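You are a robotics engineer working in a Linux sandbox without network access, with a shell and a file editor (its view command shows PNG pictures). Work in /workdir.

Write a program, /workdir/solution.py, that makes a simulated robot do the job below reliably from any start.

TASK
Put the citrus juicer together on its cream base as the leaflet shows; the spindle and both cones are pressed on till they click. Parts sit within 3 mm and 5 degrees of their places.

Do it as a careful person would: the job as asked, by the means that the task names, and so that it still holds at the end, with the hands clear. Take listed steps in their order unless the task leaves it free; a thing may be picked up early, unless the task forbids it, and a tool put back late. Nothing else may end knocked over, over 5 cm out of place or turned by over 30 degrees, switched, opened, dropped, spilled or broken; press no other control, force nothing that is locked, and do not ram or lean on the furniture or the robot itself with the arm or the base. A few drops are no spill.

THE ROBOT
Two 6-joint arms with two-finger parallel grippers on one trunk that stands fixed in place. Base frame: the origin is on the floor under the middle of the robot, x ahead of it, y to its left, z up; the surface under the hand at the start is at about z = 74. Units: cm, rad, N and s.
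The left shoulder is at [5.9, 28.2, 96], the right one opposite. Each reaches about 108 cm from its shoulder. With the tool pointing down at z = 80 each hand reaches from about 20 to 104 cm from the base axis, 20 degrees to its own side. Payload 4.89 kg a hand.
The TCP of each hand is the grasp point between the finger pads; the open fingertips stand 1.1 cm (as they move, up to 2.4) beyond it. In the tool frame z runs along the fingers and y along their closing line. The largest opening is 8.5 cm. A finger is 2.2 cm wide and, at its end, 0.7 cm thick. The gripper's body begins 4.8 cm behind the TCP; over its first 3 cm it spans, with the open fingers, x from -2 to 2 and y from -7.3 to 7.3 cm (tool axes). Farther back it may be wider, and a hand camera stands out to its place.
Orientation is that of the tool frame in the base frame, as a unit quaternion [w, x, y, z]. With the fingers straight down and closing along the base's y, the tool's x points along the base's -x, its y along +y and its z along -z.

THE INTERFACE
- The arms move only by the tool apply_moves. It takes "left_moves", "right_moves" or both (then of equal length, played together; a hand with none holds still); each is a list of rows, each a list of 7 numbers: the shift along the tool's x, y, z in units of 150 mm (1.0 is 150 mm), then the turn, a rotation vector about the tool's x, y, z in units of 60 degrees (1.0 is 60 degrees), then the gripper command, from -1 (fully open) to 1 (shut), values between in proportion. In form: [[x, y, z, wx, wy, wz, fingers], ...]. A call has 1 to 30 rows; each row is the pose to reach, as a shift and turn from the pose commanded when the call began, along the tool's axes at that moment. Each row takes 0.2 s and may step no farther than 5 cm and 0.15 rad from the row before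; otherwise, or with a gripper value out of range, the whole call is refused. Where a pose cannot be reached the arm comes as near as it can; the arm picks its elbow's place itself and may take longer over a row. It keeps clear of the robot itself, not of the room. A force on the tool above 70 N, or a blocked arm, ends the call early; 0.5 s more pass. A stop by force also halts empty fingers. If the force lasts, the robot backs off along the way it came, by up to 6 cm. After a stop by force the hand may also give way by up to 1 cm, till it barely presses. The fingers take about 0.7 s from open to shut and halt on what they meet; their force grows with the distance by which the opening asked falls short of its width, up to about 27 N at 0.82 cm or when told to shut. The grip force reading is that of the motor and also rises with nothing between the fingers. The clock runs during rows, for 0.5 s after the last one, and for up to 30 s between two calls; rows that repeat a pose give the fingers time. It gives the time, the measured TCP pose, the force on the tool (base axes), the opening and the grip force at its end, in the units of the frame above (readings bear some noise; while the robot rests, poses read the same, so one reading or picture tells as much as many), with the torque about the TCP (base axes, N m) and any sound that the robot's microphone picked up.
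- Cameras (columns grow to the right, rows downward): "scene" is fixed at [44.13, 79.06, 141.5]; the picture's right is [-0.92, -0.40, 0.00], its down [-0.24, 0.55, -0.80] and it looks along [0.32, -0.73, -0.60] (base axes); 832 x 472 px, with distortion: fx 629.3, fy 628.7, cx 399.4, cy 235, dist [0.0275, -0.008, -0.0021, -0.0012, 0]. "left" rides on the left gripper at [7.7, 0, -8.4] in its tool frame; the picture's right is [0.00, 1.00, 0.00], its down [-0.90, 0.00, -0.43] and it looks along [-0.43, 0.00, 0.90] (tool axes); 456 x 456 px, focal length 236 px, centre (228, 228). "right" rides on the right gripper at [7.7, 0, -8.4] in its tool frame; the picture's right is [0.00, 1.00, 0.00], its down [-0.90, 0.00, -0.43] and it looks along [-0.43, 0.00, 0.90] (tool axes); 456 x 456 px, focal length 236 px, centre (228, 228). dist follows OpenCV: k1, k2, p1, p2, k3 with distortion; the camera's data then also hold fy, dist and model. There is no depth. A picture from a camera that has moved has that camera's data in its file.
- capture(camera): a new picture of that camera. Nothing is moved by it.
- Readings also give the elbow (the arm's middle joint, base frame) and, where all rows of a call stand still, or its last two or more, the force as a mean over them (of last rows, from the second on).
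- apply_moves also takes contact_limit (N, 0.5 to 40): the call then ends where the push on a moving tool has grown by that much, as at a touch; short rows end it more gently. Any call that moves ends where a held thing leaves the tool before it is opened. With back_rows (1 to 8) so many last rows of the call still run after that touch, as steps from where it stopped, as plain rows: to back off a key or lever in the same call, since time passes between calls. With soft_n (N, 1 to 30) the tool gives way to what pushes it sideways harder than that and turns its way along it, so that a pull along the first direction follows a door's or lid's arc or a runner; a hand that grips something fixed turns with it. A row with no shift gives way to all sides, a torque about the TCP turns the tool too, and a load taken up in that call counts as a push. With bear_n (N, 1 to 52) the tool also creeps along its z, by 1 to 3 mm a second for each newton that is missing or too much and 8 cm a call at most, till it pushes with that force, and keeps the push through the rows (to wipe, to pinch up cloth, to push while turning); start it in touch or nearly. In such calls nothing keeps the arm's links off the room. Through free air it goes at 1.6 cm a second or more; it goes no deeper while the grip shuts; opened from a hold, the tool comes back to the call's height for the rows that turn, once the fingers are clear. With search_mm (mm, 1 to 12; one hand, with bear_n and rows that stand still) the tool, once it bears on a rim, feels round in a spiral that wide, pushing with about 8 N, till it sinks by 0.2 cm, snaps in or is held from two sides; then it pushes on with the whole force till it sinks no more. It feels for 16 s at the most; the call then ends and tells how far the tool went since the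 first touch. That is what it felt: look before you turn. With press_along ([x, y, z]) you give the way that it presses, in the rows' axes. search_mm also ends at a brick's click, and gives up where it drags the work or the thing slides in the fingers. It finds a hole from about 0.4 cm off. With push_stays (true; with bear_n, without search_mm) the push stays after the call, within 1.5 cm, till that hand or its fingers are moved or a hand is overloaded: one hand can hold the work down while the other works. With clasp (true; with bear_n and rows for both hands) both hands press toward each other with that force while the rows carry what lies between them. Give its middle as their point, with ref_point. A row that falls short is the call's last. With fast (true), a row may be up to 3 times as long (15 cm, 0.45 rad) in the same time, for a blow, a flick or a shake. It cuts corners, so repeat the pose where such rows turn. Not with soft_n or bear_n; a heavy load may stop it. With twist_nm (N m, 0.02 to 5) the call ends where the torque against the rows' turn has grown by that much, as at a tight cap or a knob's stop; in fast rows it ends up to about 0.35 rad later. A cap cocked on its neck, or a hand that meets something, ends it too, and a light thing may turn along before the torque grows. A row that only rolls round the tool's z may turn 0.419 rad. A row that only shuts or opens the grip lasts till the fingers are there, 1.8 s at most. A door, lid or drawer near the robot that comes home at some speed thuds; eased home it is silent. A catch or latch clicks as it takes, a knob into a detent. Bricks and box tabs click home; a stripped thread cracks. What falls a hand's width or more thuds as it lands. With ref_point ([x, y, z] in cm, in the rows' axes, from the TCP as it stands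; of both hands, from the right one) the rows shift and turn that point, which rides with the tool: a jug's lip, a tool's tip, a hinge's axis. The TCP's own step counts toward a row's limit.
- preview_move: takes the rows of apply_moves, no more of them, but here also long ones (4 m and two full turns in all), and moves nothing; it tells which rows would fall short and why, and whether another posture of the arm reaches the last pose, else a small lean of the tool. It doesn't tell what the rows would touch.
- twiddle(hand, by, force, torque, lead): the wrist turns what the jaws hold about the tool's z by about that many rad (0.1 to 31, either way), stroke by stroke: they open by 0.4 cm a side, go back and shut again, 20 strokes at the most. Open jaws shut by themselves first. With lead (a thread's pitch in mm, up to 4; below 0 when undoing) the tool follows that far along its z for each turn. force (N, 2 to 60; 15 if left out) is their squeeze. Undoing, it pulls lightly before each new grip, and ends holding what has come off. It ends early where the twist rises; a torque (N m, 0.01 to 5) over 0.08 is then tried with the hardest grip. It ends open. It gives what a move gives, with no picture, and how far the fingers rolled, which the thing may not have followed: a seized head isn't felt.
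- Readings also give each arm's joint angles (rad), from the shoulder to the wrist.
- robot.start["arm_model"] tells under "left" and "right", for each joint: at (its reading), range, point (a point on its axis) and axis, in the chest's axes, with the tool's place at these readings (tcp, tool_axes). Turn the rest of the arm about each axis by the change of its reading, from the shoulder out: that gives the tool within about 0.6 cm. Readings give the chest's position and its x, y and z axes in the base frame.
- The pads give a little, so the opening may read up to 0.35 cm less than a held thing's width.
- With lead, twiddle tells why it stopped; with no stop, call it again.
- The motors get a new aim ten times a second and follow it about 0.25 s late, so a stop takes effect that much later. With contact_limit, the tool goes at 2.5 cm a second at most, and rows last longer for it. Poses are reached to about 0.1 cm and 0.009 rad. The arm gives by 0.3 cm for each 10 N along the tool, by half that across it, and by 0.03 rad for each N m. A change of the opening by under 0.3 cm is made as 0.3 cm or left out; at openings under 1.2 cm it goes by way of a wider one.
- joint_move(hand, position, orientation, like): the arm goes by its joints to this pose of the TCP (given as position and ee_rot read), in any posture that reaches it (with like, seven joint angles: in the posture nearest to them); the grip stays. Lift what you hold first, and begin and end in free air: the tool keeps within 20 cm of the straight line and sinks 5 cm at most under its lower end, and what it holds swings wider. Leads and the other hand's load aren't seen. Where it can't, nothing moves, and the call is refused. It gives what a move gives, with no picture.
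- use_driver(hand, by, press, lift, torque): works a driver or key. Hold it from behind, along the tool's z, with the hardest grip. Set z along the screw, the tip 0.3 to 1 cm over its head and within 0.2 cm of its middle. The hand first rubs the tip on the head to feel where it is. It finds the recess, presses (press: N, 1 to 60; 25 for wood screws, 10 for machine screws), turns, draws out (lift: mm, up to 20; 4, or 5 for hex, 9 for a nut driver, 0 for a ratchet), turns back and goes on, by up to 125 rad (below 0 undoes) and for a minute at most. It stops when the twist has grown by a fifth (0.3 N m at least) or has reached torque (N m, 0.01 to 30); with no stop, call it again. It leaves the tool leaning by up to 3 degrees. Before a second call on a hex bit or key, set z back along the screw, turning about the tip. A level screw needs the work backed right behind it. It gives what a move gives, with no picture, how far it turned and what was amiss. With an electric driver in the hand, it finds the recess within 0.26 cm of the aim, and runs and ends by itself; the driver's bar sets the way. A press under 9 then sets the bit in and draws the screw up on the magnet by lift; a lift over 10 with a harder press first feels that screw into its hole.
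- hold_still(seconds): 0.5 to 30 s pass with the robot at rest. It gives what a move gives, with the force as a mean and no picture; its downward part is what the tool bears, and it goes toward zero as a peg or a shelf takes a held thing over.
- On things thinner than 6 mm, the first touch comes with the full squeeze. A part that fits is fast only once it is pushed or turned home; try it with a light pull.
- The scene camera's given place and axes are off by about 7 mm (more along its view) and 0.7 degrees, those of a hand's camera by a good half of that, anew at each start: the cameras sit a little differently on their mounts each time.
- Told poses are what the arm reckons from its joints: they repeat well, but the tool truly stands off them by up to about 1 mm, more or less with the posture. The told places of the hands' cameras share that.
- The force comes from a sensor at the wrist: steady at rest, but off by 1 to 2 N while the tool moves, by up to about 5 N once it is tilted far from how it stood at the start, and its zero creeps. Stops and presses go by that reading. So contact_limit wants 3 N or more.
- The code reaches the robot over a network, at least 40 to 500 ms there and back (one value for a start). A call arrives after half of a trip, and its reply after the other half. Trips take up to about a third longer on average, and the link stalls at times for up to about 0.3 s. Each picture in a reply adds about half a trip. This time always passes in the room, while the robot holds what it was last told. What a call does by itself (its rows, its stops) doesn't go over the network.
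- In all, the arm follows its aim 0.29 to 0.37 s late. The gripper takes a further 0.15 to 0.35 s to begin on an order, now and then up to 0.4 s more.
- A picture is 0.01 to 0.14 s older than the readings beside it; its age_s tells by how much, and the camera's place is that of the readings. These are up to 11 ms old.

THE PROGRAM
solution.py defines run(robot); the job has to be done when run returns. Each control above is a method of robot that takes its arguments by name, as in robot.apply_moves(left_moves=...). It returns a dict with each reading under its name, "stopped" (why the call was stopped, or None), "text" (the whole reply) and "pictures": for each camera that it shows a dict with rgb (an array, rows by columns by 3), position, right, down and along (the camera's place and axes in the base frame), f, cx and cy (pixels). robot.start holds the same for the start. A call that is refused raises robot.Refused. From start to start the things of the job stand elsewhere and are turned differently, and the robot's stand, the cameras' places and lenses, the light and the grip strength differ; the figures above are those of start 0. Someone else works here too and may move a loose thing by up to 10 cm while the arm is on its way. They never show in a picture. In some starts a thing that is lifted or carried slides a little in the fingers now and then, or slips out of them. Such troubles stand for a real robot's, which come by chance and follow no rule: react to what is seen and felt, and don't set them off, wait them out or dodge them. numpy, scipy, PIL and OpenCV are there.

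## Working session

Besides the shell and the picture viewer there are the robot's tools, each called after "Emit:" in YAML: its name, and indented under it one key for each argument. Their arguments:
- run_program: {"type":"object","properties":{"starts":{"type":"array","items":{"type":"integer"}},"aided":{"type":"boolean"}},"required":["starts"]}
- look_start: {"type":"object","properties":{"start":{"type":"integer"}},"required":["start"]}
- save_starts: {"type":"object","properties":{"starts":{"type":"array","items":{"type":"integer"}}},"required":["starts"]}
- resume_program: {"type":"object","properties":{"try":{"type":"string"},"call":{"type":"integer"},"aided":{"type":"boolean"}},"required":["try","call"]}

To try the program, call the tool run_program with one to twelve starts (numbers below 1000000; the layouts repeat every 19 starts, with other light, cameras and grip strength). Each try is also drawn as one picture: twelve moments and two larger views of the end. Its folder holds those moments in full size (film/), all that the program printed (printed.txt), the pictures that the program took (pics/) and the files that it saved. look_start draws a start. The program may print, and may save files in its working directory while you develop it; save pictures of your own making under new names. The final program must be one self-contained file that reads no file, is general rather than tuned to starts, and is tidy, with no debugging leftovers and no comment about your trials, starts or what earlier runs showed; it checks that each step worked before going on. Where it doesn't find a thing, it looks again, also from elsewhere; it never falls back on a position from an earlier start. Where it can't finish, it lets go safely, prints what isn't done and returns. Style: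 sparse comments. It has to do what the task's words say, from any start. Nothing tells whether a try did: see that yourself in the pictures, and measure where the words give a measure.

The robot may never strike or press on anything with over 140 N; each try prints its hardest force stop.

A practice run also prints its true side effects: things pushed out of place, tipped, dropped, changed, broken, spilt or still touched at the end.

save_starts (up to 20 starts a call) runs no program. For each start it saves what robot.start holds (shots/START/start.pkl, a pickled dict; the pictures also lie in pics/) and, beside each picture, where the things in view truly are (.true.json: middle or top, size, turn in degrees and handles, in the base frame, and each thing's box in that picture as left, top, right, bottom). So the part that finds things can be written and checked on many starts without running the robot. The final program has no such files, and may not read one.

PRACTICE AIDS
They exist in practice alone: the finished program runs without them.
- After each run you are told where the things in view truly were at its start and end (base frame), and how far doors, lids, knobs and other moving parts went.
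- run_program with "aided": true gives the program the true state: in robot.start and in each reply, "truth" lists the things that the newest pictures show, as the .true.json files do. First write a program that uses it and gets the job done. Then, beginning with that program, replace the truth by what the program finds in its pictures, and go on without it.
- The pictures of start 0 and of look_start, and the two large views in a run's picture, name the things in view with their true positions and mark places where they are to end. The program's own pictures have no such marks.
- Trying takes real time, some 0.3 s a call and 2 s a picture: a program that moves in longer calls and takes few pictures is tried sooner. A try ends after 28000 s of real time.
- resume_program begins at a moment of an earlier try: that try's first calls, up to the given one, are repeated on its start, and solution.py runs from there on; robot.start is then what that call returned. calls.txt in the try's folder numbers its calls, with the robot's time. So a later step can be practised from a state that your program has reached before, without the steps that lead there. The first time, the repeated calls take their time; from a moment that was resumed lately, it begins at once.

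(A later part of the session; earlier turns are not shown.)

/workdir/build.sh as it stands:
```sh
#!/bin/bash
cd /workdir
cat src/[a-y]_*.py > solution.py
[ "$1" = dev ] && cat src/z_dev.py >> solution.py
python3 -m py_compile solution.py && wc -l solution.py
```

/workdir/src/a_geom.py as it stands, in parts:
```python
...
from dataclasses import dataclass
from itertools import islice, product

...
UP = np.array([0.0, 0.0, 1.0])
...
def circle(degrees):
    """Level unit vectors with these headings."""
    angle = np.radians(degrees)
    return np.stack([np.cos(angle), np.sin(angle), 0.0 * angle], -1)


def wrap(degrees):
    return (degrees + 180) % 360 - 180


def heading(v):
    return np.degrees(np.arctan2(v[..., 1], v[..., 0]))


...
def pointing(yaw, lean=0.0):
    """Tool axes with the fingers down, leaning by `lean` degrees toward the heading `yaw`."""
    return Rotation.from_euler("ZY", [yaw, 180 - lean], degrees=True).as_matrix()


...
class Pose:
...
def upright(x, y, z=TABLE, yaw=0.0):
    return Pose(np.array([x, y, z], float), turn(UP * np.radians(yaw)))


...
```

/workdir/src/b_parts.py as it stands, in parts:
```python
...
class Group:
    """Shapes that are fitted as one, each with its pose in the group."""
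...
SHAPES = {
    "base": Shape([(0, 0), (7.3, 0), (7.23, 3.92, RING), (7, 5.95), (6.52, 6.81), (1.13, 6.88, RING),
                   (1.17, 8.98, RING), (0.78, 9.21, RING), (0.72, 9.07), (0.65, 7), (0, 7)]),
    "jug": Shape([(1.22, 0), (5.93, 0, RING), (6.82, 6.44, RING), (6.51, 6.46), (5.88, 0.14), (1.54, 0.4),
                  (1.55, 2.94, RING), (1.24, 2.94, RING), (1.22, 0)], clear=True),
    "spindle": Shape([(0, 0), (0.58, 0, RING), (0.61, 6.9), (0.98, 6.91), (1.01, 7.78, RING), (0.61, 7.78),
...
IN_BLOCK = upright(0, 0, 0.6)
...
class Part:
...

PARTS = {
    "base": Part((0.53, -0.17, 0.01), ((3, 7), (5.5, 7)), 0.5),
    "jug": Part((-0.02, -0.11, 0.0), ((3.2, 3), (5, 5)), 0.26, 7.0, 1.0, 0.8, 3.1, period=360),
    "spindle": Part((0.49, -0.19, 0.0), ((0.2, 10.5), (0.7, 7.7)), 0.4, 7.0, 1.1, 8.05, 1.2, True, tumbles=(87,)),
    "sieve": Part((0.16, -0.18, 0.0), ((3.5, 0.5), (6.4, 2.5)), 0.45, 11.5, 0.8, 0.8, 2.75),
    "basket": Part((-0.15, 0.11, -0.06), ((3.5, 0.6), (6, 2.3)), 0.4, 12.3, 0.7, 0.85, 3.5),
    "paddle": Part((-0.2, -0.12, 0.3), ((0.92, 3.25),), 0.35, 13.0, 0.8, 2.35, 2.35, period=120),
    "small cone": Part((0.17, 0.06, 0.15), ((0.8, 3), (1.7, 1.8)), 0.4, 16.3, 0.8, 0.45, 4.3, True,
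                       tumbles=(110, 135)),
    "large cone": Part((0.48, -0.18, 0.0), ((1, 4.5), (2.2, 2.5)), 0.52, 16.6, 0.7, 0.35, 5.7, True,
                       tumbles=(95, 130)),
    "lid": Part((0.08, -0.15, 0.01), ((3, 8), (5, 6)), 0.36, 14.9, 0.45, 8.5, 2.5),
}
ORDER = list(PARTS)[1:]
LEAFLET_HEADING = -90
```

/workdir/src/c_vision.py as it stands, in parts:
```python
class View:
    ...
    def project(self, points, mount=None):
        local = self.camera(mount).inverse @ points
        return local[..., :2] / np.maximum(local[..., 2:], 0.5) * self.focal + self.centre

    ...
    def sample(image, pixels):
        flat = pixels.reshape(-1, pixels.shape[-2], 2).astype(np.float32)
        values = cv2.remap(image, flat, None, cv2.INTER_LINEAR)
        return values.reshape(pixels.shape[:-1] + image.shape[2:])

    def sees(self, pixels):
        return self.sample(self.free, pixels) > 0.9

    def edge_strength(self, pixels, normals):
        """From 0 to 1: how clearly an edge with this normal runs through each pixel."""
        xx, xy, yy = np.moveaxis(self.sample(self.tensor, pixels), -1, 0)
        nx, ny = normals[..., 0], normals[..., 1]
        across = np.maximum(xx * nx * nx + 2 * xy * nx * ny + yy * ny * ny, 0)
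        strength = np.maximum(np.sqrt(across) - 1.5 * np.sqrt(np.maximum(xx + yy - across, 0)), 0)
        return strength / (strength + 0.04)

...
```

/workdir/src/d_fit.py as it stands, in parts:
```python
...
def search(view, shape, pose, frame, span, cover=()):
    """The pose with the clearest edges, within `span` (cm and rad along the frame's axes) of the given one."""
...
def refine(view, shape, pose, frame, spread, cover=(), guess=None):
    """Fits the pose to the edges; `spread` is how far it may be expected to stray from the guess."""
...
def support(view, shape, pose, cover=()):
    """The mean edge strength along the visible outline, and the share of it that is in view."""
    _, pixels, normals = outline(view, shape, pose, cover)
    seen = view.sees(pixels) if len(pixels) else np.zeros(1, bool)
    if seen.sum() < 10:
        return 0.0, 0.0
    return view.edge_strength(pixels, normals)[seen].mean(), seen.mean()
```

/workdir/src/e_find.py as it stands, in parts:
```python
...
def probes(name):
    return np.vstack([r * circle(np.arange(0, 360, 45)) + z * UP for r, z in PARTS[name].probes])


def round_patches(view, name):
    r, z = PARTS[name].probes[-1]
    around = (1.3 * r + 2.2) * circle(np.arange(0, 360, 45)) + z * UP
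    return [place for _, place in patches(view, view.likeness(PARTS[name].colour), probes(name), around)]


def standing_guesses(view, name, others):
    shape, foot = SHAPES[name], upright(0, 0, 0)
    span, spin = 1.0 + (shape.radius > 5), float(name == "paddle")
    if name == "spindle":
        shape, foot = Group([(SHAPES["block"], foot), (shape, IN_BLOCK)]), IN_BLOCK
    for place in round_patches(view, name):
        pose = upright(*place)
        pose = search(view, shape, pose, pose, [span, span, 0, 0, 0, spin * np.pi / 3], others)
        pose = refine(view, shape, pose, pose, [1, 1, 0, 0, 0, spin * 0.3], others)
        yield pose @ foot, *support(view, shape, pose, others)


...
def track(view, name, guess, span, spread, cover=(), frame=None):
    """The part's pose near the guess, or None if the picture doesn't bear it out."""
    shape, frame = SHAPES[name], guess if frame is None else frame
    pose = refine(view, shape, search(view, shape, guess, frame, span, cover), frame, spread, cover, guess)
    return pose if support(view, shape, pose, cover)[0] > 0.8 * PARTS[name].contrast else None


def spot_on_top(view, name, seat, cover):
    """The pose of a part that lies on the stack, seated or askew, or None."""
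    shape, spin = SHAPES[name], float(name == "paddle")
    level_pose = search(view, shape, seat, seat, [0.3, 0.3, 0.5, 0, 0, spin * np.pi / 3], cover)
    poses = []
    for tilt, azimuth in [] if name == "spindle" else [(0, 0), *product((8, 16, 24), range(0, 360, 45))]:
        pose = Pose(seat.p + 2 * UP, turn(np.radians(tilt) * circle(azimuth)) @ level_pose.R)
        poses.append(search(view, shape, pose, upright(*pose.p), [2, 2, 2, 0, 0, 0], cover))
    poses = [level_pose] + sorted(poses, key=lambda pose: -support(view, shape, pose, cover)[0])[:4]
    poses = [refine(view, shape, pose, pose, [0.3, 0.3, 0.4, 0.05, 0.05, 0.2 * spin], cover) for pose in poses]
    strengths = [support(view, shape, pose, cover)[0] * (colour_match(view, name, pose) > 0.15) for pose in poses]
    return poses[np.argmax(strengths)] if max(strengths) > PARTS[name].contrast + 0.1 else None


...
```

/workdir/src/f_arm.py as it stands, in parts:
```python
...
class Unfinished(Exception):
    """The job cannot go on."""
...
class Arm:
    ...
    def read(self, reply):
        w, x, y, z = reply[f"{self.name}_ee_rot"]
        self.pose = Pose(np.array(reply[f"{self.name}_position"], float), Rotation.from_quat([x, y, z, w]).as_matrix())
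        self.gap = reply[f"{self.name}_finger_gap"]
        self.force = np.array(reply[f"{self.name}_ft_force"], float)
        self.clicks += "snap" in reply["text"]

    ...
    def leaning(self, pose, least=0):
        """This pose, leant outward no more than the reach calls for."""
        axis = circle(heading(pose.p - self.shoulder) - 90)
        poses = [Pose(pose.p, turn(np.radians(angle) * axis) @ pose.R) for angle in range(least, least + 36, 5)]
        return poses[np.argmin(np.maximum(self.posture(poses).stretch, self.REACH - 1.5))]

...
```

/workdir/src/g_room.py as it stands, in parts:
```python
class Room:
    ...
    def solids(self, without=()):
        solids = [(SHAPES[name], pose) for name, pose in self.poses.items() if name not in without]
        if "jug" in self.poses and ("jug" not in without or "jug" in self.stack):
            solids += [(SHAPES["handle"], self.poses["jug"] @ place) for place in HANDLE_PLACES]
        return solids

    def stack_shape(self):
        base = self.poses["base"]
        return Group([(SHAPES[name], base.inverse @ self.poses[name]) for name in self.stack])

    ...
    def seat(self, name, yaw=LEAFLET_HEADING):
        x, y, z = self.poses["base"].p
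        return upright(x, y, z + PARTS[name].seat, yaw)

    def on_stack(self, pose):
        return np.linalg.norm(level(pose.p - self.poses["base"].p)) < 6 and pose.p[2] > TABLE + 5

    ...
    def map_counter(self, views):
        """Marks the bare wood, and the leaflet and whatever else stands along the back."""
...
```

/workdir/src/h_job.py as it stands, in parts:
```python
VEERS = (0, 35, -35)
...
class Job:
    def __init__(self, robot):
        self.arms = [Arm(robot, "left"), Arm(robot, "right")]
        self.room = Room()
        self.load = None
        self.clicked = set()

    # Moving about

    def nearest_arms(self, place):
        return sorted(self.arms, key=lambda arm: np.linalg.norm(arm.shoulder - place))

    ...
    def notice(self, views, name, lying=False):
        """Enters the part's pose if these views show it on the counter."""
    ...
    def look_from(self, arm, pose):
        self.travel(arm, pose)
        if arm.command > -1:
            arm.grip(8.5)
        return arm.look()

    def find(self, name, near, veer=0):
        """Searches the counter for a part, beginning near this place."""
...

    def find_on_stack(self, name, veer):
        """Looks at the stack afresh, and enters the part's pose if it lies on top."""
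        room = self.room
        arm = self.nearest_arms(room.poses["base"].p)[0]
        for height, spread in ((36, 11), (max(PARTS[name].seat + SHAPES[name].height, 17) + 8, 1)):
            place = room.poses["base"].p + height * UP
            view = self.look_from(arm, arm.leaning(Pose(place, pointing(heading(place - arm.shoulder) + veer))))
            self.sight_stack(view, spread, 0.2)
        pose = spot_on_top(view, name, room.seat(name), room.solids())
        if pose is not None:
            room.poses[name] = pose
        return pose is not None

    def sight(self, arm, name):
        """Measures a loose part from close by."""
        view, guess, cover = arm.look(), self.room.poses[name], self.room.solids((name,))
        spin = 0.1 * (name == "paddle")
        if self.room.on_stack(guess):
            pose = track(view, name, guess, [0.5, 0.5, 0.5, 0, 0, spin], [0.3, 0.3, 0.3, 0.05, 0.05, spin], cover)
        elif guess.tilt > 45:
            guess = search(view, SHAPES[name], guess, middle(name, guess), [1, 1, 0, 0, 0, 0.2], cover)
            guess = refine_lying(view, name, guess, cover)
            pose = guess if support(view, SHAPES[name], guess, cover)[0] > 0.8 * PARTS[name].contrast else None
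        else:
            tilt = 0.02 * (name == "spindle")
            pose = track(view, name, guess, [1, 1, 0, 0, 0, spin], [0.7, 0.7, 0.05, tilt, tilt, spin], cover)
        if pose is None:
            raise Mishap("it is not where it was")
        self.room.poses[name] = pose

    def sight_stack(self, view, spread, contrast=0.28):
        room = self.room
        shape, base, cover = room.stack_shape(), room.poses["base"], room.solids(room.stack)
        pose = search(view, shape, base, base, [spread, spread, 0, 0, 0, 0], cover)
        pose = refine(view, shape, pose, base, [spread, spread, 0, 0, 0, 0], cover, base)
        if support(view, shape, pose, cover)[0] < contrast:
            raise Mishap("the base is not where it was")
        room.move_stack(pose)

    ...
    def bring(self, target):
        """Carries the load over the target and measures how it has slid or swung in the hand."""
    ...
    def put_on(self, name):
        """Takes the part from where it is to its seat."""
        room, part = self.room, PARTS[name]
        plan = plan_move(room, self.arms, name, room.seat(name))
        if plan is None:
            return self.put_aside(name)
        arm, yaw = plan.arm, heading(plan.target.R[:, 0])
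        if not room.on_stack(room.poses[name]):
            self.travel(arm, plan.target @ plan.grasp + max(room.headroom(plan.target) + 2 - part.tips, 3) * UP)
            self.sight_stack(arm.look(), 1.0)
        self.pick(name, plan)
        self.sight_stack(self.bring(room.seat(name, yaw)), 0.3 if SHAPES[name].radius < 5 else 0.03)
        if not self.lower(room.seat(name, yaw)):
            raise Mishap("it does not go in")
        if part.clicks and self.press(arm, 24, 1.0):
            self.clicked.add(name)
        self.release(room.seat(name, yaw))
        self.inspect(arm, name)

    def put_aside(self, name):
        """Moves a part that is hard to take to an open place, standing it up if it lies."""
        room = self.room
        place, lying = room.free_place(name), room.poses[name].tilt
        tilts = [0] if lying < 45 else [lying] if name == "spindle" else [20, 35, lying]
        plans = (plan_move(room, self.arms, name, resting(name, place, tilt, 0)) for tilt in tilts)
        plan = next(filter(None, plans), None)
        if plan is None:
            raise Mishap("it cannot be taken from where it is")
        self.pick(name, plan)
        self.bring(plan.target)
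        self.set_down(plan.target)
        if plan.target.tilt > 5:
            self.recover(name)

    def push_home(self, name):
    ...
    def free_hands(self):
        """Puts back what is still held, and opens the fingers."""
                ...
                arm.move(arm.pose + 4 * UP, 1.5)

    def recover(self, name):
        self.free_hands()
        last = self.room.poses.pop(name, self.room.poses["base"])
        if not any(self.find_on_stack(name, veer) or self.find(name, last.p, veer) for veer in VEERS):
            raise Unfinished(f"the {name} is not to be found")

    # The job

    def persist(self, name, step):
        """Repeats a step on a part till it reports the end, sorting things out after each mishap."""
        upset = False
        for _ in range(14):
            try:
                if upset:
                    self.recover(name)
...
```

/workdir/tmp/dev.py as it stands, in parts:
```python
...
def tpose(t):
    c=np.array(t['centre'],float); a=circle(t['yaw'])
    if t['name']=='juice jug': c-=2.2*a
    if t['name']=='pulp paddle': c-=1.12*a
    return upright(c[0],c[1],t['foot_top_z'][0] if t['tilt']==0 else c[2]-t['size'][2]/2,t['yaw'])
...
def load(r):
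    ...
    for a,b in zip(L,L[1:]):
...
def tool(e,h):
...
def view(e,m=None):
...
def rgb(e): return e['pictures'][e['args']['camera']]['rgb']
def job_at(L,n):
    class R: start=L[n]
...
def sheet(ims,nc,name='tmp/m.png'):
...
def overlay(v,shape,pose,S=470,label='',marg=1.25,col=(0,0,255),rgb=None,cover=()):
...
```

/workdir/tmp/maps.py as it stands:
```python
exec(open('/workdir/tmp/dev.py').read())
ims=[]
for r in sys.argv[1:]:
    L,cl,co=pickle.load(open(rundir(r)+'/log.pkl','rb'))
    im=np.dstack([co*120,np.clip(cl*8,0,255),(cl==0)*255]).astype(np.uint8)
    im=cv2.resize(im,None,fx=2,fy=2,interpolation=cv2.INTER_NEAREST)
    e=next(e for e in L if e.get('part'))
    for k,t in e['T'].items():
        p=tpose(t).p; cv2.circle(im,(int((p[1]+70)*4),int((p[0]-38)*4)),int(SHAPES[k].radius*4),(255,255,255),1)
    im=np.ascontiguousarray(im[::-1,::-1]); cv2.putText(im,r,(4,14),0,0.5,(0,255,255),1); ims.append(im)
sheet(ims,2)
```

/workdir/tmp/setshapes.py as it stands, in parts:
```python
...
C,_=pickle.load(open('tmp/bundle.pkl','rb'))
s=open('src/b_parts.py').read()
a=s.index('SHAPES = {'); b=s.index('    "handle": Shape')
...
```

```bash
cd /workdir; python3 - <<'E'
import re
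def sub(p,a,b):
    s=open(p).read(); assert s.count(a)==1,(p,a,s.count(a)); open(p,'w').write(s.replace(a,b))
sub('src/d_fit.py','''    """The mean edge strength along the visible outline, and the share of it that is in view."""''','''    """How strongly and evenly edges run along the visible outline, and the share of it that is in view."""''')
sub('src/d_fit.py','''view.edge_strength(pixels, normals)[seen].mean(), seen.mean()''','''np.sqrt(view.edge_strength(pixels, normals)[seen]).mean() ** 2, seen.mean()''')
E
cat > tmp/track.py <<'E'
exec(open('/workdir/tmp/dev.py').read())
from collections import defaultdict
S=defaultdict(list); C=defaultdict(list)
for r in sys.argv[1:]:
  L=load(r)
  for i,e in enumerate(L[:-1]):
    if e['call']!='capture': continue
    st=e['stack'][1]; nm=e['part']; v=view(e)
    if st=='calibrate' and tool(e,e['args']['camera']).p[2]>105:
        v=view(e,L[-1]['mounts'][e['args']['camera']])
        for k,t in L[i+1]['T'].items():
            if k in PARTS:
                px=v.project(tpose(t)@probes(k))
                if v.sees(px).all(): C[k].append(np.median(v.sample(v.colour,px),0))
    if st not in('sight','bring','inspect','put_on'): continue
    j=job_at(L,i+1); room=j.room; room.stack=list(e['seated'])
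    if st!='put_on' and nm in room.poses and np.linalg.norm(room.poses[nm].p-tpose(e['T'][nm]).p)<0.6:
        p=room.poses[nm]; c=() if st=='bring' else room.solids((nm,)); w=p+3*circle(i*77)
        S[nm,st].append((support(v,SHAPES[nm],p,c)[0],support(v,SHAPES[nm],search(v,SHAPES[nm],w,w,[1,1,0,0,0,0],c),c)[0]))
    if st in('put_on','bring') and room.on_stack(tool(e,e['args']['camera'])):
        sh=room.stack_shape(); p=room.poses['base']; c=room.solids(room.stack); w=p+5*circle(i*77)
        S[nm,'stack '+st].append((support(v,sh,p,c)[0],support(v,sh,search(v,sh,w,w,[.3,.3,0,0,0,0],c),c)[0]))
for k in sorted(S):
    a=np.array(S[k]); print(k,len(a),'true min/med',np.percentile(a[:,0],[0,50]),'wrong med/max',np.percentile(a[:,1],[50,100]))
for k in C: print(k,PARTS[k].colour,*np.percentile(C[k],[3,50,97],axis=0))
E
time python3 tmp/track.py 0 1 2 3 4 5 6
```

```text
('basket', 'bring') 6 true min/med [0.65 0.67] wrong med/max [0.05 0.06]
('basket', 'inspect') 6 true min/med [0.57 0.66] wrong med/max [0.08 0.09]
('basket', 'sight') 18 true min/med [0.6  0.71] wrong med/max [0.08 0.11]
('basket', 'stack bring') 6 true min/med [0.66 0.72] wrong med/max [0.01 0.4 ]
('basket', 'stack put_on') 6 true min/med [0.56 0.59] wrong med/max [0.02 0.03]
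('jug', 'bring') 8 true min/med [0.18 0.26] wrong med/max [0.02 0.04]
('jug', 'inspect') 6 true min/med [0.26 0.36] wrong med/max [0.02 0.03]
('jug', 'sight') 24 true min/med [0.31 0.48] wrong med/max [0.02 0.03]
('jug', 'stack bring') 8 true min/med [0.11 0.32] wrong med/max [0.01 0.06]
('jug', 'stack put_on') 8 true min/med [0.54 0.69] wrong med/max [0.01 0.01]
('large cone', 'bring') 6 true min/med [0.71 0.74] wrong med/max [0.08 0.44]
('large cone', 'inspect') 5 true min/med [0.83 0.86] wrong med/max [0.13 0.19]
('large cone', 'sight') 21 true min/med [0.68 0.76] wrong med/max [0.03 0.05]
('large cone', 'stack bring') 5 true min/med [0.62 0.64] wrong med/max [0.03 0.06]
('large cone', 'stack put_on') 6 true min/med [0.64 0.65] wrong med/max [0.02 0.05]
('lid', 'bring') 5 true min/med [0.24 0.5 ] wrong med/max [0.05 0.06]
('lid', 'inspect') 5 true min/med [0.45 0.48] wrong med/max [0.03 0.06]
('lid', 'sight') 18 true min/med [0.52 0.57] wrong med/max [0.02 0.05]
('lid', 'stack bring') 5 true min/med [0.68 0.7 ] wrong med/max [0.02 0.02]
('lid', 'stack put_on') 6 true min/med [0.69 0.72] wrong med/max [0.01 0.02]
('paddle', 'bring') 6 true min/med [0.24 0.67] wrong med/max [0.1  0.17]
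('paddle', 'inspect') 6 true min/med [0.26 0.66] wrong med/max [0.1  0.14]
('paddle', 'sight') 18 true min/med [0.32 0.68] wrong med/max [0.05 0.09]
('paddle', 'stack bring') 6 true min/med [0.55 0.6 ] wrong med/max [0.03 0.05]
('paddle', 'stack put_on') 6 true min/med [0.61 0.66] wrong med/max [0.02 0.03]
('sieve', 'bring') 6 true min/med [0.65 0.73] wrong med/max [0.05 0.06]
('sieve', 'inspect') 6 true min/med [0.54 0.62] wrong med/max [0.05 0.09]
('sieve', 'sight') 24 true min/med [0.71 0.77] wrong med/max [0.07 0.09]
('sieve', 'stack bring') 6 true min/med [0.65 0.69] wrong med/max [0.01 0.02]
('sieve', 'stack put_on') 8 true min/med [0.37 0.45] wrong med/max [0.01 0.02]
('small cone', 'bring') 7 true min/med [0.43 0.51] wrong med/max [0.07 0.13]
('small cone', 'inspect') 6 true min/med [0.51 0.57] wrong med/max [0.09 0.16]
('small cone', 'sight') 21 true min/med [0.45 0.53] wrong med/max [0.02 0.05]
('small cone', 'stack bring') 6 true min/med [0.55 0.58] wrong med/max [0.03 0.05]
('small cone', 'stack put_on') 6 true min/med [0.56 0.61] wrong med/max [0.03 0.04]
('spindle', 'bring') 6 true min/med [0.56 0.57] wrong med/max [0.07 0.16]
('spindle', 'inspect') 6 true min/med [0.24 0.35] wrong med/max [0.03 0.12]
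('spindle', 'sight') 18 true min/med [0.41 0.5 ] wrong med/max [0.06 0.2 ]
('spindle', 'stack bring') 6 true min/med [0.38 0.43] wrong med/max [0.01 0.02]
('spindle', 'stack put_on') 6 true min/med [0.35 0.41] wrong med/max [0.01 0.01]
base (0.53, -0.17, 0.01) [ 0.36 -0.19 -0.01] [ 0.53 -0.17  0.01] [ 0.69 -0.15  0.02]
jug (-0.02, -0.11, 0.0) [-0.12 -0.13 -0.01] [ 0.01 -0.12 -0.  ] [ 0.13 -0.1   0.  ]
sieve (0.16, -0.18, 0.0) [-0.01 -0.2  -0.01] [ 0.15 -0.19 -0.  ] [ 0.3  -0.18  0.01]
spindle (0.49, -0.19, 0.0) [ 0.24 -0.19 -0.01] [ 0.46 -0.19 -0.01] [ 0.6  -0.17  0.01]
large cone (0.48, -0.18, 0.0) [ 0.42 -0.19 -0.02] [ 0.55 -0.19 -0.01] [ 0.71 -0.18  0.01]
basket (-0.15, 0.11, -0.06) [-0.36  0.06 -0.06] [-0.15  0.13 -0.06] [ 0.04  0.15 -0.04]
paddle (-0.2, -0.12, 0.3) [-0.3  -0.15  0.26] [-0.14 -0.13  0.29] [ 0.07 -0.11  0.33]
small cone (0.17, 0.06, 0.15) [0.07 0.03 0.13] [0.22 0.05 0.14] [0.38 0.07 0.16]
lid (0.08, -0.15, 0.01) [ 0.06 -0.17 -0.  ] [ 0.14 -0.16  0.01] [ 0.2  -0.15  0.02]
real	0m22.026s
user	0m21.766s
sys	0m0.388s
```

```bash
cd /workdir; python3 - <<'E'
exec(open('/workdir/tmp/dev.py').read())
ims=[]
for r in '0 1 2 3 4 5'.split():
  L=load(r)
  for i,e in enumerate(L[:-1]):
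    if e['call']=='capture' and e['part']=='paddle' and e['stack'][1] in('sight','bring','inspect'):
        v=view(e); p=Pose(*L[i+1]['poses']['paddle']); s=support(v,SHAPES['paddle'],p)[0]
        if s<0.5: ims.append(overlay(v,SHAPES['paddle'],p,S=340,marg=1.4,label=f"{r} {i} {s:.2f}",rgb=rgb(e))); print(r,i,s,heading(p.R[:,0]),e['T']['paddle']['yaw'],p.p-tpose(e['T']['paddle']).p)
sheet(ims[:8],4)
E
```

```text
0 166 0.3462339090879048 11.94507679019307 151.0 [-0.03 -0.06 -0.  ]
0 168 0.3321320916740081 10.452203311158652 151.0 [-0.01 -0.05  0.  ]
0 171 0.3524677999595125 10.485206598842751 151.0 [-0.01 -0.04  0.  ]
0 176 0.2978325112747365 29.969912131116796 170.0 [-0.08 -0.09 -0.  ]
0 182 0.21884123676413375 27.51053088037431 170.0 [-0.1  -0.04 -0.03]
1 167 0.48584586329865587 29.999999999999712 30.0 [ 0.06  0.01 -0.05]
5 175 0.3321062123580217 -2.78351069439277 40.0 [ 0.16 -0.16  0.  ]
5 177 0.3154811676933344 -1.0435077709235259 40.0 [ 0.16 -0.16  0.02]
5 180 0.35043117849543953 -1.0435077709235567 40.0 [ 0.16 -0.16  0.02]
5 185 0.2418690882212368 30.259255233871954 71.0 [ 0.13 -0.08  0.02]
5 191 0.2364364277385873 29.50814808090851 70.0 [ 0.1  -0.08 -0.02]
```

View /workdir/tmp/m.png

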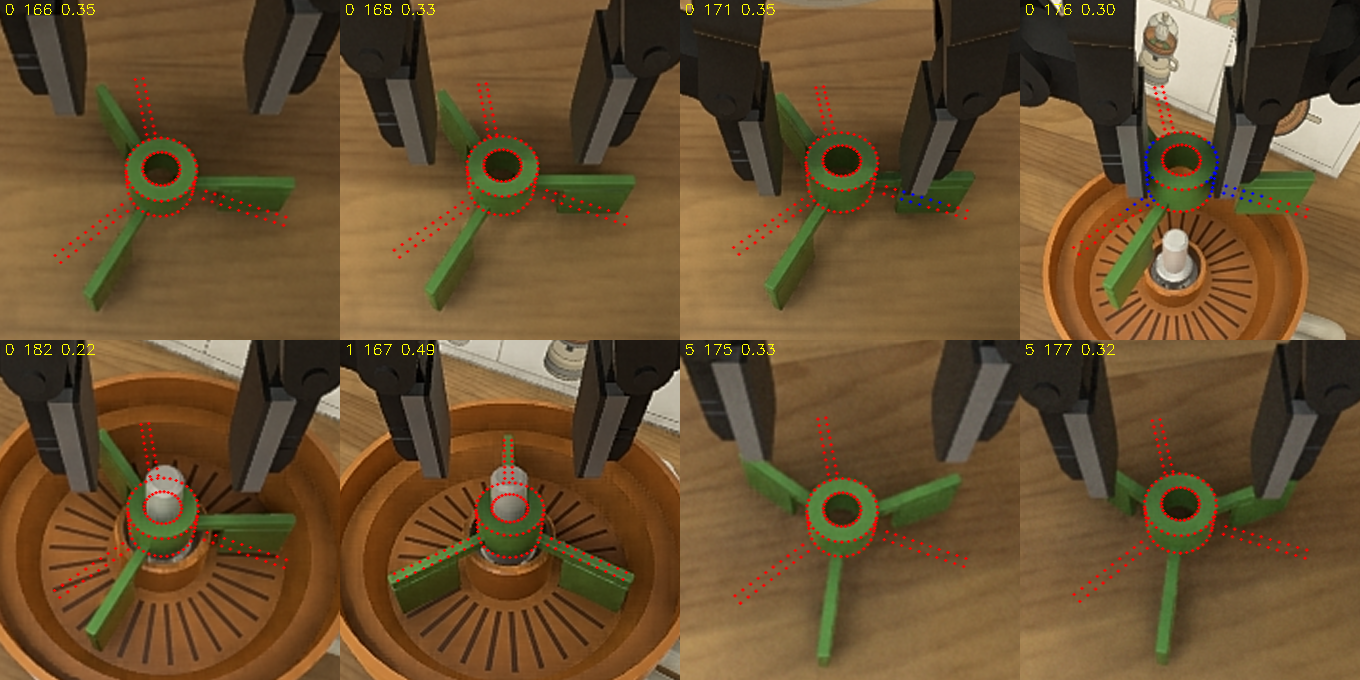

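```bash
cd /workdir; python3 - <<'E'
def sub(p,a,b):
    s=open(p).read(); assert s.count(a)==1,(p,a,s.count(a)); open(p,'w').write(s.replace(a,b))
s=open('src/b_parts.py').read()
a=s.index('PARTS = {'); b=s.index('ORDER = ')
s=s[:a]+'''PARTS = {
    "base": Part((0.53, -0.17, 0.01), ((3, 7), (5.5, 7)), 0.42),
    "jug": Part((0.0, -0.12, 0.0), ((3.2, 3), (5, 5)), 0.2, 7.0, 1.0, 0.8, 3.1, period=360),
    "spindle": Part((0.46, -0.19, 0.0), ((0.2, 10.5), (0.7, 7.7)), 0.28, 7.0, 1.1, 8.05, 1.2, True, tumbles=(87,)),
    "sieve": Part((0.15, -0.19, 0.0), ((3.5, 0.5), (6.4, 2.5)), 0.4, 11.5, 0.8, 0.8, 2.75),
    "basket": Part((-0.15, 0.11, -0.06), ((3.5, 0.6), (6, 2.3)), 0.38, 12.3, 0.7, 0.85, 3.5),
    "paddle": Part((-0.14, -0.13, 0.29), ((0.92, 3.25),), 0.27, 13.0, 0.8, 2.35, 2.35, period=120),
    "small cone": Part((0.2, 0.05, 0.14), ((0.8, 3), (1.7, 1.8)), 0.3, 16.3, 0.8, 0.45, 4.3, True,
                       tumbles=(110, 135)),
    "large cone": Part((0.5, -0.19, 0.0), ((1, 4.5), (2.2, 2.5)), 0.42, 16.6, 0.7, 0.35, 5.7, True,
                       tumbles=(95, 128)),
    "lid": Part((0.13, -0.16, 0.01), ((3, 8), (5, 6)), 0.33, 14.9, 0.45, 8.5, 2.5),
}
'''+s[b:]
open('src/b_parts.py','w').write(s)
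sub('src/e_find.py','''def standing_guesses(view, name, others):
    shape, foot = SHAPES[name], upright(0, 0, 0)
    span, spin = 1.0 + (shape.radius > 5), float(name == "paddle")
    if name == "spindle":
        shape, foot = Group([(SHAPES["block"], foot), (shape, IN_BLOCK)]), IN_BLOCK
    for place in round_patches(view, name):
        pose = upright(*place)
        pose = search(view, shape, pose, pose, [span, span, 0, 0, 0, spin * np.pi / 3], others)
        pose = refine(view, shape, pose, pose, [1, 1, 0, 0, 0, spin * 0.3], others)
        yield pose @ foot, *support(view, shape, pose, others)
''','''def search_upright(view, shape, place, span, cover):
    """The upright pose with the clearest edges near this place, with any blades turned to match."""
    spin = 0.13 * (shape is SHAPES["paddle"])
    poses = [upright(*place, yaw) for yaw in (range(0, 120, 15) if spin else [0])]
    poses = [search(view, shape, pose, pose, [*span, 0, 0, spin], cover) for pose in poses]
    pose = max(poses, key=lambda pose: support(view, shape, pose, cover)[0])
    return refine(view, shape, pose, pose, [*span, 0, 0, spin], cover)


def standing_guesses(view, name, others):
    shape, foot = SHAPES[name], upright(0, 0, 0)
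    span = 1.0 + (shape.radius > 5)
    if name == "spindle":
        shape, foot = Group([(SHAPES["block"], foot), (shape, IN_BLOCK)]), IN_BLOCK
    for place in round_patches(view, name):
        pose = search_upright(view, shape, place, [span, span, 0], others)
        yield pose @ foot, *support(view, shape, pose, others)
''')
sub('src/e_find.py','''    level_pose = search(view, shape, seat, seat, [0.3, 0.3, 0.5, 0, 0, spin * np.pi / 3], cover)
''','''    level_pose = search_upright(view, shape, seat.p, [0.3, 0.3, 0.5], cover)
''')
sub('src/e_find.py','''max(strengths) > PARTS[name].contrast + 0.1 else''','''max(strengths) > max(0.8 * PARTS[name].contrast, 0.24) else''')
sub('src/e_find.py','''[0] > 0.8 * PARTS[name].contrast else None''','''[0] > 0.6 * PARTS[name].contrast else None''')
sub('src/h_job.py','''[0] > 0.8 * PARTS[name].contrast else None''','''[0] > 0.6 * PARTS[name].contrast else None''')
sub('src/h_job.py','''spread, contrast=0.28)''','''spread, contrast=0.18)''')
sub('src/h_job.py','''            self.sight_stack(view, spread, 0.2)
''','''            self.sight_stack(view, spread, 0.1)
''')
sub('src/h_job.py','''        self.sight_stack(self.bring(room.seat(name, yaw)), 0.3 if SHAPES[name].radius < 5 else 0.03)
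''','''        view = self.bring(room.seat(name, yaw))
        self.sight_stack(view, 0.3 if SHAPES[name].radius < 5 else 0.03, 0.04 if name == "jug" else 0.18)
''')
s=open('src/h_job.py').read()
a=s.index('    def find_on_stack'); b=s.index('    def sight(self')
s=s[:a]+'''    def find_stack(self, top, veer):
        """Finds the stack again, wherever it has been shifted, and returns a view of it from close above."""
        room = self.room
        arm = self.nearest_arms(room.poses["base"].p)[0]
        for height, spread in ((36, 11), (max(top, 17) + 8, 1)):
            place = room.poses["base"].p + height * UP
            view = self.look_from(arm, arm.leaning(Pose(place, pointing(heading(place - arm.shoulder) + veer))))
            self.sight_stack(view, spread, 0.1)
        return view

    def find_again(self, name):
        """Looks for a part on the stack and on the counter, first where it was last known to be."""
        room = self.room
        last = room.poses.pop(name, room.poses["base"])
        for veer in islice(self.veers, 3):
            view = self.find_stack(PARTS[name].seat + SHAPES[name].height, veer)
            on_top = spot_on_top(view, name, room.seat(name), room.solids())
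            if not (on_top and room.on_stack(last)) and self.find(name, last.p, veer):
                return
            if on_top:
                room.poses[name] = on_top
                return
        raise Unfinished(f"the {name} is not to be found")

'''+s[b:]
a=s.index('    def recover(self'); b=s.index('    # The job')
s=s[:a]+s[b:]
s=s.replace('''                    self.recover(name)
''','''                    self.free_hands()
                    self.find_again(name)
''').replace("            self.recover(name)\n","            self.find_again(name)\n")
s=s.replace("        self.clicked = set()\n","        self.clicked = set()\n        self.veers = cycle(VEERS)\n")
open('src/h_job.py','w').write(s)
sub('src/a_geom.py','import islice, product','import cycle, islice, product')
E
cat > tmp/surveys.py <<'E'
# replays the survey's detection on logged pictures
exec(open('/workdir/tmp/dev.py').read())
for r in sys.argv[1:]:
    L=load(r); first=next(e for e in L if e.get('part')); j=job_at(L,first['n']); room=j.room
    room.poses={'base':room.poses['base']}
    caps=[e for e in L if e['call']=='capture' and 'calibrate' in e['stack'] and tool(e,e['args']['camera']).p[2]>105]
    caps=[e for h in('left','right') for e in [c for c in caps if c['args']['camera']==h][-4:]]
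    V=[view(e,first['mounts'][e['args']['camera']]) for e in caps]
    for nm in sorted(ORDER,key=lambda n:-PARTS[n].contrast): j.notice(V,nm)
    room.map_counter(V)
    T=first['T']
    print(r,[round(float(np.linalg.norm((room.poses[k].p-tpose(T[k]).p)[:2])),1) if k in room.poses else None for k in ORDER],
      'jug',round(wrap(heading(room.poses['jug'].R[:,0])-T['jug']['yaw'])),'paddle',round((heading(room.poses['paddle'].R[:,0])-T['paddle']['yaw']+60)%120-60),flush=True)
E
time python3 tmp/surveys.py 0 1 2 3 4 5 6; python3 tmp/maps.py 0 1 2 4 5 6
```

```text
0 [0.2, 0.1, 0.1, 0.1, 0.1, 0.1, 0.1, 0.2] jug -2 paddle 1
1 [0.1, 0.1, 0.1, 0.1, 0.1, 0.1, 0.1, 0.1] jug 2 paddle 0
2 [0.1, 0.2, 0.1, 0.0, 0.1, 0.1, 0.1, 0.0] jug 2 paddle 6
3 [0.1, 0.1, 0.1, 0.1, 0.1, 0.2, 0.1, 0.1] jug 0 paddle 0
4 [0.1, 0.0, 0.1, 0.1, 0.0, 0.1, 0.1, 0.1] jug 0 paddle 6
5 [0.1, 0.1, 0.1, 0.2, 0.3, 0.2, 0.1, 0.1] jug -1 paddle -1
6 [0.1, 0.3, 0.3, 0.2, 0.1, 0.2, 0.3, 0.1] jug 2 paddle 1
real	1m32.440s
user	1m32.026s
sys	0m0.428s
```

View /workdir/tmp/m.png

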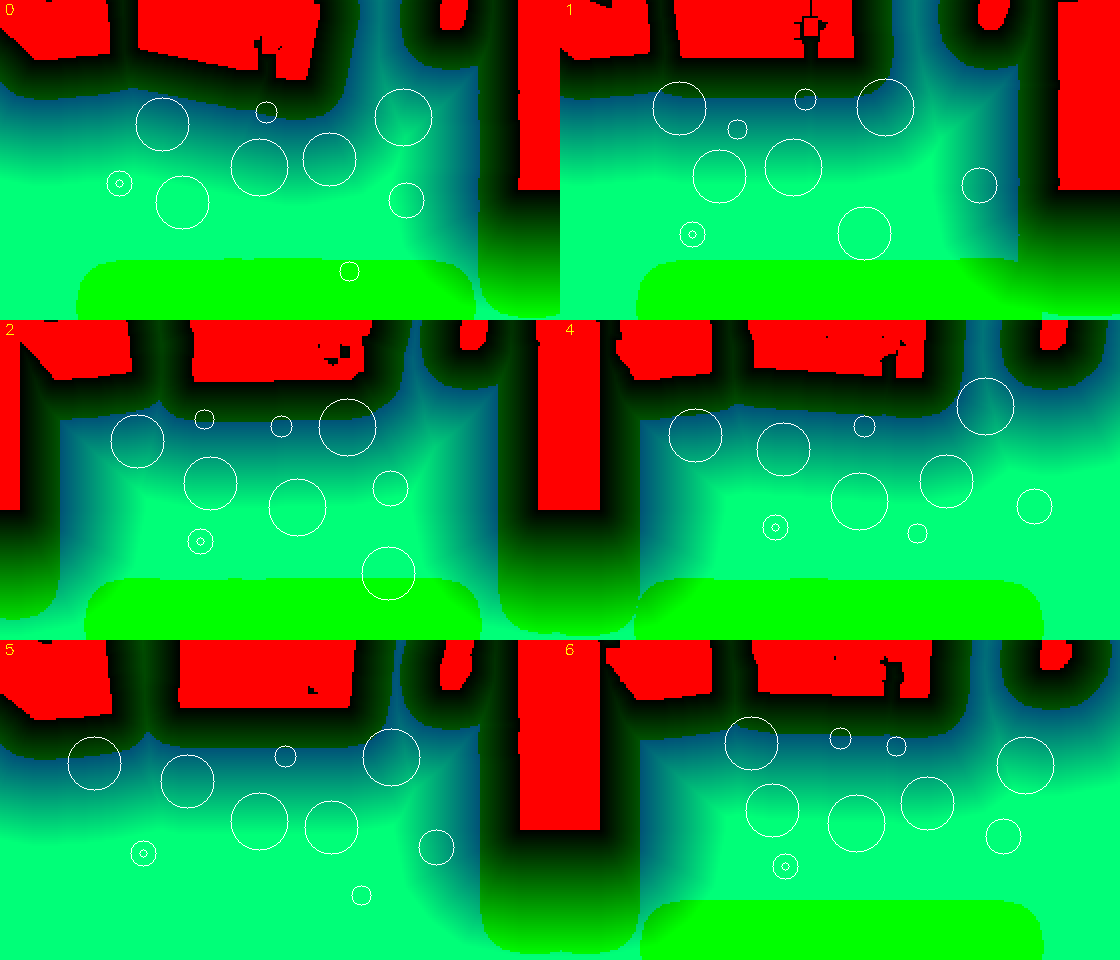

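```bash
cd /workdir; ./build.sh dev
```

```text
1269 solution.py
```

Emit:
run_program:
  starts: [1,6,7,8,10,11,13,16]
  aided: true

```text
start 1: the program ran to its end; ended at 519 s after 297 calls; force stops 0; side effects: none; picture: runs/014_start1/film.png
truly, at the start (base frame, cm): juicer base middle [76.2, 11.5, 78.6], turned -89.0 degrees; juice jug middle [91.3, 42.2, 77.2], turned 82.0 degrees; fine sieve middle [73.9, 30.1, 75.2], turned -90.0 degrees; pulp basket middle [59.5, -6.1, 75.7], turned -99.0 degrees; pulp paddle middle [72.6, -34.6, 75.6], turned 16.0 degrees; dome lid middle [91.2, -11.5, 79.0], turned 27.0 degrees; drive spindle middle [59.4, 36.8, 80.0], turned -58.0 degrees; small cone middle [85.7, 25.7, 75.8], turned -22.0 degrees; large cone middle [93.2, 8.6, 76.8], turned -85.0 degrees; spindle block middle [59.4, 36.8, 75.7], turned -58.0 degrees
truly, at the end (base frame, cm): juicer base middle [76.2, 11.5, 78.6], turned -89.0 degrees; juice jug middle [76.2, 9.2, 84.2], turned -90.0 degrees; fine sieve middle [76.2, 11.5, 86.7], turned -100.0 degrees; pulp basket middle [76.1, 11.5, 88.0], turned -76.0 degrees; pulp paddle middle [77.1, 12.0, 88.7], turned 29.0 degrees; dome lid middle [76.2, 11.5, 93.9], turned 47.0 degrees; large cone middle [76.2, 11.5, 93.4], turned -25.0 degrees; spindle block middle [59.4, 36.8, 75.7], turned -58.0 degrees
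basket: it slipped out of the hand

start 6: the program ran to its end; ended at 476 s after 282 calls; force stops 0; side effects: none; picture: runs/014_start6/film.png
truly, at the start (base frame, cm): juicer base middle [72.2, -4.1, 78.6], turned -91.0 degrees; juice jug middle [92.1, 24.3, 77.2], turned 88.0 degrees; fine sieve middle [75.4, 16.9, 75.2], turned -88.0 degrees; pulp basket middle [77.2, -21.8, 75.7], turned -5.0 degrees; pulp paddle middle [68.2, -40.1, 75.6], turned 135.0 degrees; dome lid middle [86.6, -46.3, 79.0], turned -116.0 degrees; drive spindle middle [61.3, 13.7, 80.0], turned -90.0 degrees; small cone middle [91.4, -14.2, 75.8], turned 50.0 degrees; large cone middle [93.4, -0.2, 76.8], turned 11.0 degrees; spindle block middle [61.3, 13.7, 75.7], turned -90.0 degrees
truly, at the end (base frame, cm): juicer base middle [72.2, -4.1, 78.6], turned -91.0 degrees; juice jug middle [72.1, -6.3, 84.2], turned -92.0 degrees; fine sieve middle [72.2, -4.0, 86.7], turned -108.0 degrees; pulp basket middle [72.3, -4.0, 88.0], turned 24.0 degrees; pulp paddle middle [71.3, -3.6, 88.7], turned 150.0 degrees; dome lid middle [72.2, -4.1, 93.9], turned -86.0 degrees; large cone middle [72.2, -4.1, 93.4], turned 11.0 degrees
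small cone: it is not where it was

start 7: the program ran to its end; ended at 435 s after 280 calls; force stops 0; side effects: none; picture: runs/014_start7/film.png
truly, at the start (base frame, cm): juicer base middle [62.1, 0.2, 78.6], turned 87.0 degrees; juice jug middle [84.3, 34.5, 77.2], turned 92.0 degrees; fine sieve middle [67.2, 17.4, 75.2], turned -98.0 degrees; pulp basket middle [75.0, -17.1, 75.7], turned 11.0 degrees; pulp paddle middle [79.9, -35.0, 75.6], turned -150.0 degrees; dome lid middle [95.5, -32.5, 79.0], turned 92.0 degrees; drive spindle middle [58.6, 31.6, 80.0], turned -60.0 degrees; small cone middle [82.1, 8.2, 75.8], turned -139.0 degrees; large cone middle [88.1, -0.8, 76.8], turned -23.0 degrees; spindle block middle [58.6, 31.6, 75.7], turned -60.0 degrees
truly, at the end (base frame, cm): juicer base middle [62.1, 0.2, 78.6], turned 87.0 degrees; juice jug middle [62.0, -2.0, 84.2], turned -92.0 degrees; fine sieve middle [62.1, 0.3, 86.7], turned -118.0 degrees; pulp basket middle [62.1, 0.2, 88.0], turned 30.0 degrees; pulp paddle middle [62.1, -0.8, 88.7], turned -90.0 degrees; dome lid middle [62.1, 0.3, 93.9], turned 121.0 degrees; large cone middle [62.1, 0.2, 93.4], turned -13.0 degrees; spindle block middle [58.6, 31.5, 75.7], turned -60.0 degrees
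lid: it is not where it was

start 8: the program ran to its end; ended at 419 s after 260 calls; force stops 0; side effects: none; picture: runs/014_start8/film.png
truly, at the start (base frame, cm): juicer base middle [79.2, -1.9, 78.6], turned -78.0 degrees; juice jug middle [96.3, 21.7, 77.2], turned 80.0 degrees; fine sieve middle [80.5, 17.5, 75.2], turned -90.0 degrees; pulp basket middle [68.6, -24.4, 75.7], turned 30.0 degrees; pulp paddle middle [80.0, -43.1, 75.6], turned -52.0 degrees; dome lid middle [96.5, -27.9, 79.0], turned -89.0 degrees; drive spindle middle [66.5, 29.1, 80.0], turned -59.0 degrees; small cone middle [98.1, -13.8, 75.8], turned -59.0 degrees; large cone middle [59.9, 8.0, 76.8], turned 179.0 degrees; spindle block middle [66.5, 29.1, 75.7], turned -59.0 degrees
truly, at the end (base frame, cm): juicer base middle [79.2, -1.9, 78.6], turned -78.0 degrees; juice jug middle [79.1, -4.1, 84.2], turned -92.0 degrees; fine sieve middle [79.2, -1.9, 86.7], turned -100.0 degrees; pulp basket middle [79.2, -1.9, 88.0], turned 50.0 degrees; pulp paddle middle [80.2, -1.4, 88.7], turned 29.0 degrees; dome lid middle [79.2, -2.0, 93.9], turned -69.0 degrees; drive spindle middle [79.2, -1.9, 86.5], turned -79.0 degrees; small cone middle [79.2, -1.9, 92.2], turned -79.0 degrees; large cone middle [79.2, -1.9, 93.4], turned 170.0 degrees; spindle block middle [66.5, 29.1, 75.7], turned -59.0 degrees

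start 10: the program ran to its end; ended at 769 s after 496 calls; force stops 0; side effects: none; picture: runs/014_start10/film.png
truly, at the start (base frame, cm): juicer base middle [71.7, -1.4, 78.6], turned -88.0 degrees; juice jug middle [89.3, 40.3, 77.2], turned -134.0 degrees; fine sieve middle [66.0, 18.0, 75.2], turned -86.0 degrees; pulp basket middle [72.8, -19.6, 75.7], turned 171.0 degrees; pulp paddle middle [93.9, -13.4, 75.6], turned 166.0 degrees; dome lid middle [91.4, -29.4, 79.0], turned -83.0 degrees; drive spindle middle [67.7, 31.4, 80.0], turned -113.0 degrees; small cone middle [88.8, 0.2, 75.8], turned 161.0 degrees; large cone middle [78.9, 21.8, 76.8], turned 165.0 degrees; spindle block middle [67.7, 31.4, 75.7], turned -113.0 degrees
truly, at the end (base frame, cm): juicer base middle [71.7, -1.4, 78.6], turned -87.0 degrees; juice jug middle [71.6, -3.5, 84.2], turned -90.0 degrees; fine sieve middle [71.7, -1.2, 86.7], turned -96.0 degrees; pulp basket middle [71.7, -1.1, 88.0], turned -170.0 degrees; pulp paddle middle [70.7, -0.7, 88.7], turned 148.0 degrees; dome lid middle [71.7, -1.3, 93.9], turned -51.0 degrees; large cone middle [71.7, -1.4, 93.4], turned 155.0 degrees; spindle block middle [67.7, 31.4, 75.7], turned -113.0 degrees
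basket: it slipped out of the hand
paddle: it slipped out of the hand
paddle: it slipped out of the hand
lid: it does not go in
lid: it slipped out of the hand

start 11: the program ran to its end; ended at 467 s after 278 calls; force stops 0; side effects: none; picture: runs/014_start11/film.png
truly, at the start (base frame, cm): juicer base middle [75.0, 4.9, 78.6], turned -89.0 degrees; juice jug middle [89.2, 43.6, 77.2], turned 120.0 degrees; fine sieve middle [67.6, 25.1, 75.2], turned 88.0 degrees; pulp basket middle [69.1, -12.3, 75.7], turned 78.0 degrees; pulp paddle middle [75.6, -29.1, 75.6], turned -179.0 degrees; dome lid middle [92.0, -24.0, 79.0], turned -94.0 degrees; drive spindle middle [72.5, 38.4, 80.0], turned -94.0 degrees; small cone middle [96.3, 5.2, 75.8], turned -19.0 degrees; large cone middle [92.9, -3.1, 76.8], turned 85.0 degrees; spindle block middle [72.5, 38.4, 75.7], turned -94.0 degrees
truly, at the end (base frame, cm): juicer base middle [75.0, 4.9, 78.6], turned -89.0 degrees; juice jug middle [74.9, 2.7, 84.2], turned -91.0 degrees; fine sieve middle [75.0, 5.0, 86.7], turned 68.0 degrees; pulp basket middle [75.0, 5.0, 88.0], turned 88.0 degrees; pulp paddle middle [74.0, 5.6, 88.7], turned 148.0 degrees; dome lid middle [75.1, 4.9, 93.9], turned -74.0 degrees; small cone middle [75.0, 4.9, 92.2], turned 12.0 degrees; large cone middle [75.0, 4.9, 93.4], turned 79.0 degrees; spindle block middle [72.5, 38.4, 75.7], turned -94.0 degrees

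start 13: the program ran to its end; ended at 495 s after 287 calls; force stops 0; side effects: none; picture: runs/014_start13/film.png
truly, at the start (base frame, cm): juicer base middle [76.0, 0.0, 78.6], turned -90.0 degrees; juice jug middle [88.3, 39.1, 77.2], turned 162.0 degrees; fine sieve middle [71.3, 17.3, 75.2], turned -171.0 degrees; pulp basket middle [63.5, -17.4, 75.7], turned 89.0 degrees; pulp paddle middle [79.2, -29.2, 75.6], turned -67.0 degrees; dome lid middle [96.7, -33.7, 79.0], turned 105.0 degrees; drive spindle middle [65.8, 30.9, 80.0], turned -93.0 degrees; small cone middle [93.3, -7.0, 75.8], turned -17.0 degrees; large cone middle [92.0, 12.2, 76.8], turned -137.0 degrees; spindle block middle [65.8, 30.9, 75.7], turned -93.0 degrees
truly, at the end (base frame, cm): juicer base middle [76.0, 0.0, 78.6], turned -90.0 degrees; juice jug middle [75.9, -2.2, 84.2], turned -92.0 degrees; fine sieve middle [76.0, 0.0, 86.7], turned 179.0 degrees; pulp basket middle [76.0, -0.1, 88.0], turned 99.0 degrees; pulp paddle middle [76.0, -1.2, 88.7], turned -89.0 degrees; dome lid middle [75.9, 0.0, 93.9], turned 125.0 degrees; large cone middle [76.0, 0.0, 93.4], turned -147.0 degrees; spindle block middle [65.8, 30.9, 75.7], turned -93.0 degrees
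small cone: it slipped out of the hand

start 16: the program ran to its end; ended at 559 s after 347 calls; force stops 0; side effects: none; picture: runs/014_start16/film.png
truly, at the start (base frame, cm): juicer base middle [77.9, 4.1, 78.6], turned -87.0 degrees; juice jug middle [94.9, 37.8, 77.2], turned 87.0 degrees; fine sieve middle [70.4, 24.0, 75.2], turned 177.0 degrees; pulp basket middle [74.9, -15.8, 75.7], turned -100.0 degrees; pulp paddle middle [76.7, -34.3, 75.6], turned 153.0 degrees; dome lid middle [99.4, -23.5, 79.0], turned -73.0 degrees; drive spindle middle [75.9, 38.1, 80.0], turned -92.0 degrees; small cone middle [92.1, 1.5, 75.8], turned -18.0 degrees; large cone middle [92.0, 23.0, 76.8], turned -87.0 degrees; spindle block middle [75.9, 38.1, 75.7], turned -92.0 degrees
truly, at the end (base frame, cm): juicer base middle [77.9, 4.1, 78.6], turned -87.0 degrees; juice jug middle [77.8, 2.0, 84.2], turned -91.0 degrees; fine sieve middle [77.9, 4.1, 86.7], turned 157.0 degrees; pulp basket middle [77.9, 4.2, 88.0], turned -90.0 degrees; pulp paddle middle [76.9, 4.7, 88.7], turned 150.0 degrees; dome lid middle [77.9, 4.2, 93.9], turned -63.0 degrees; large cone middle [77.9, 4.1, 93.4], turned -109.0 degrees
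small cone: it slipped out of the hand
jug: it sits badly in the hand
```

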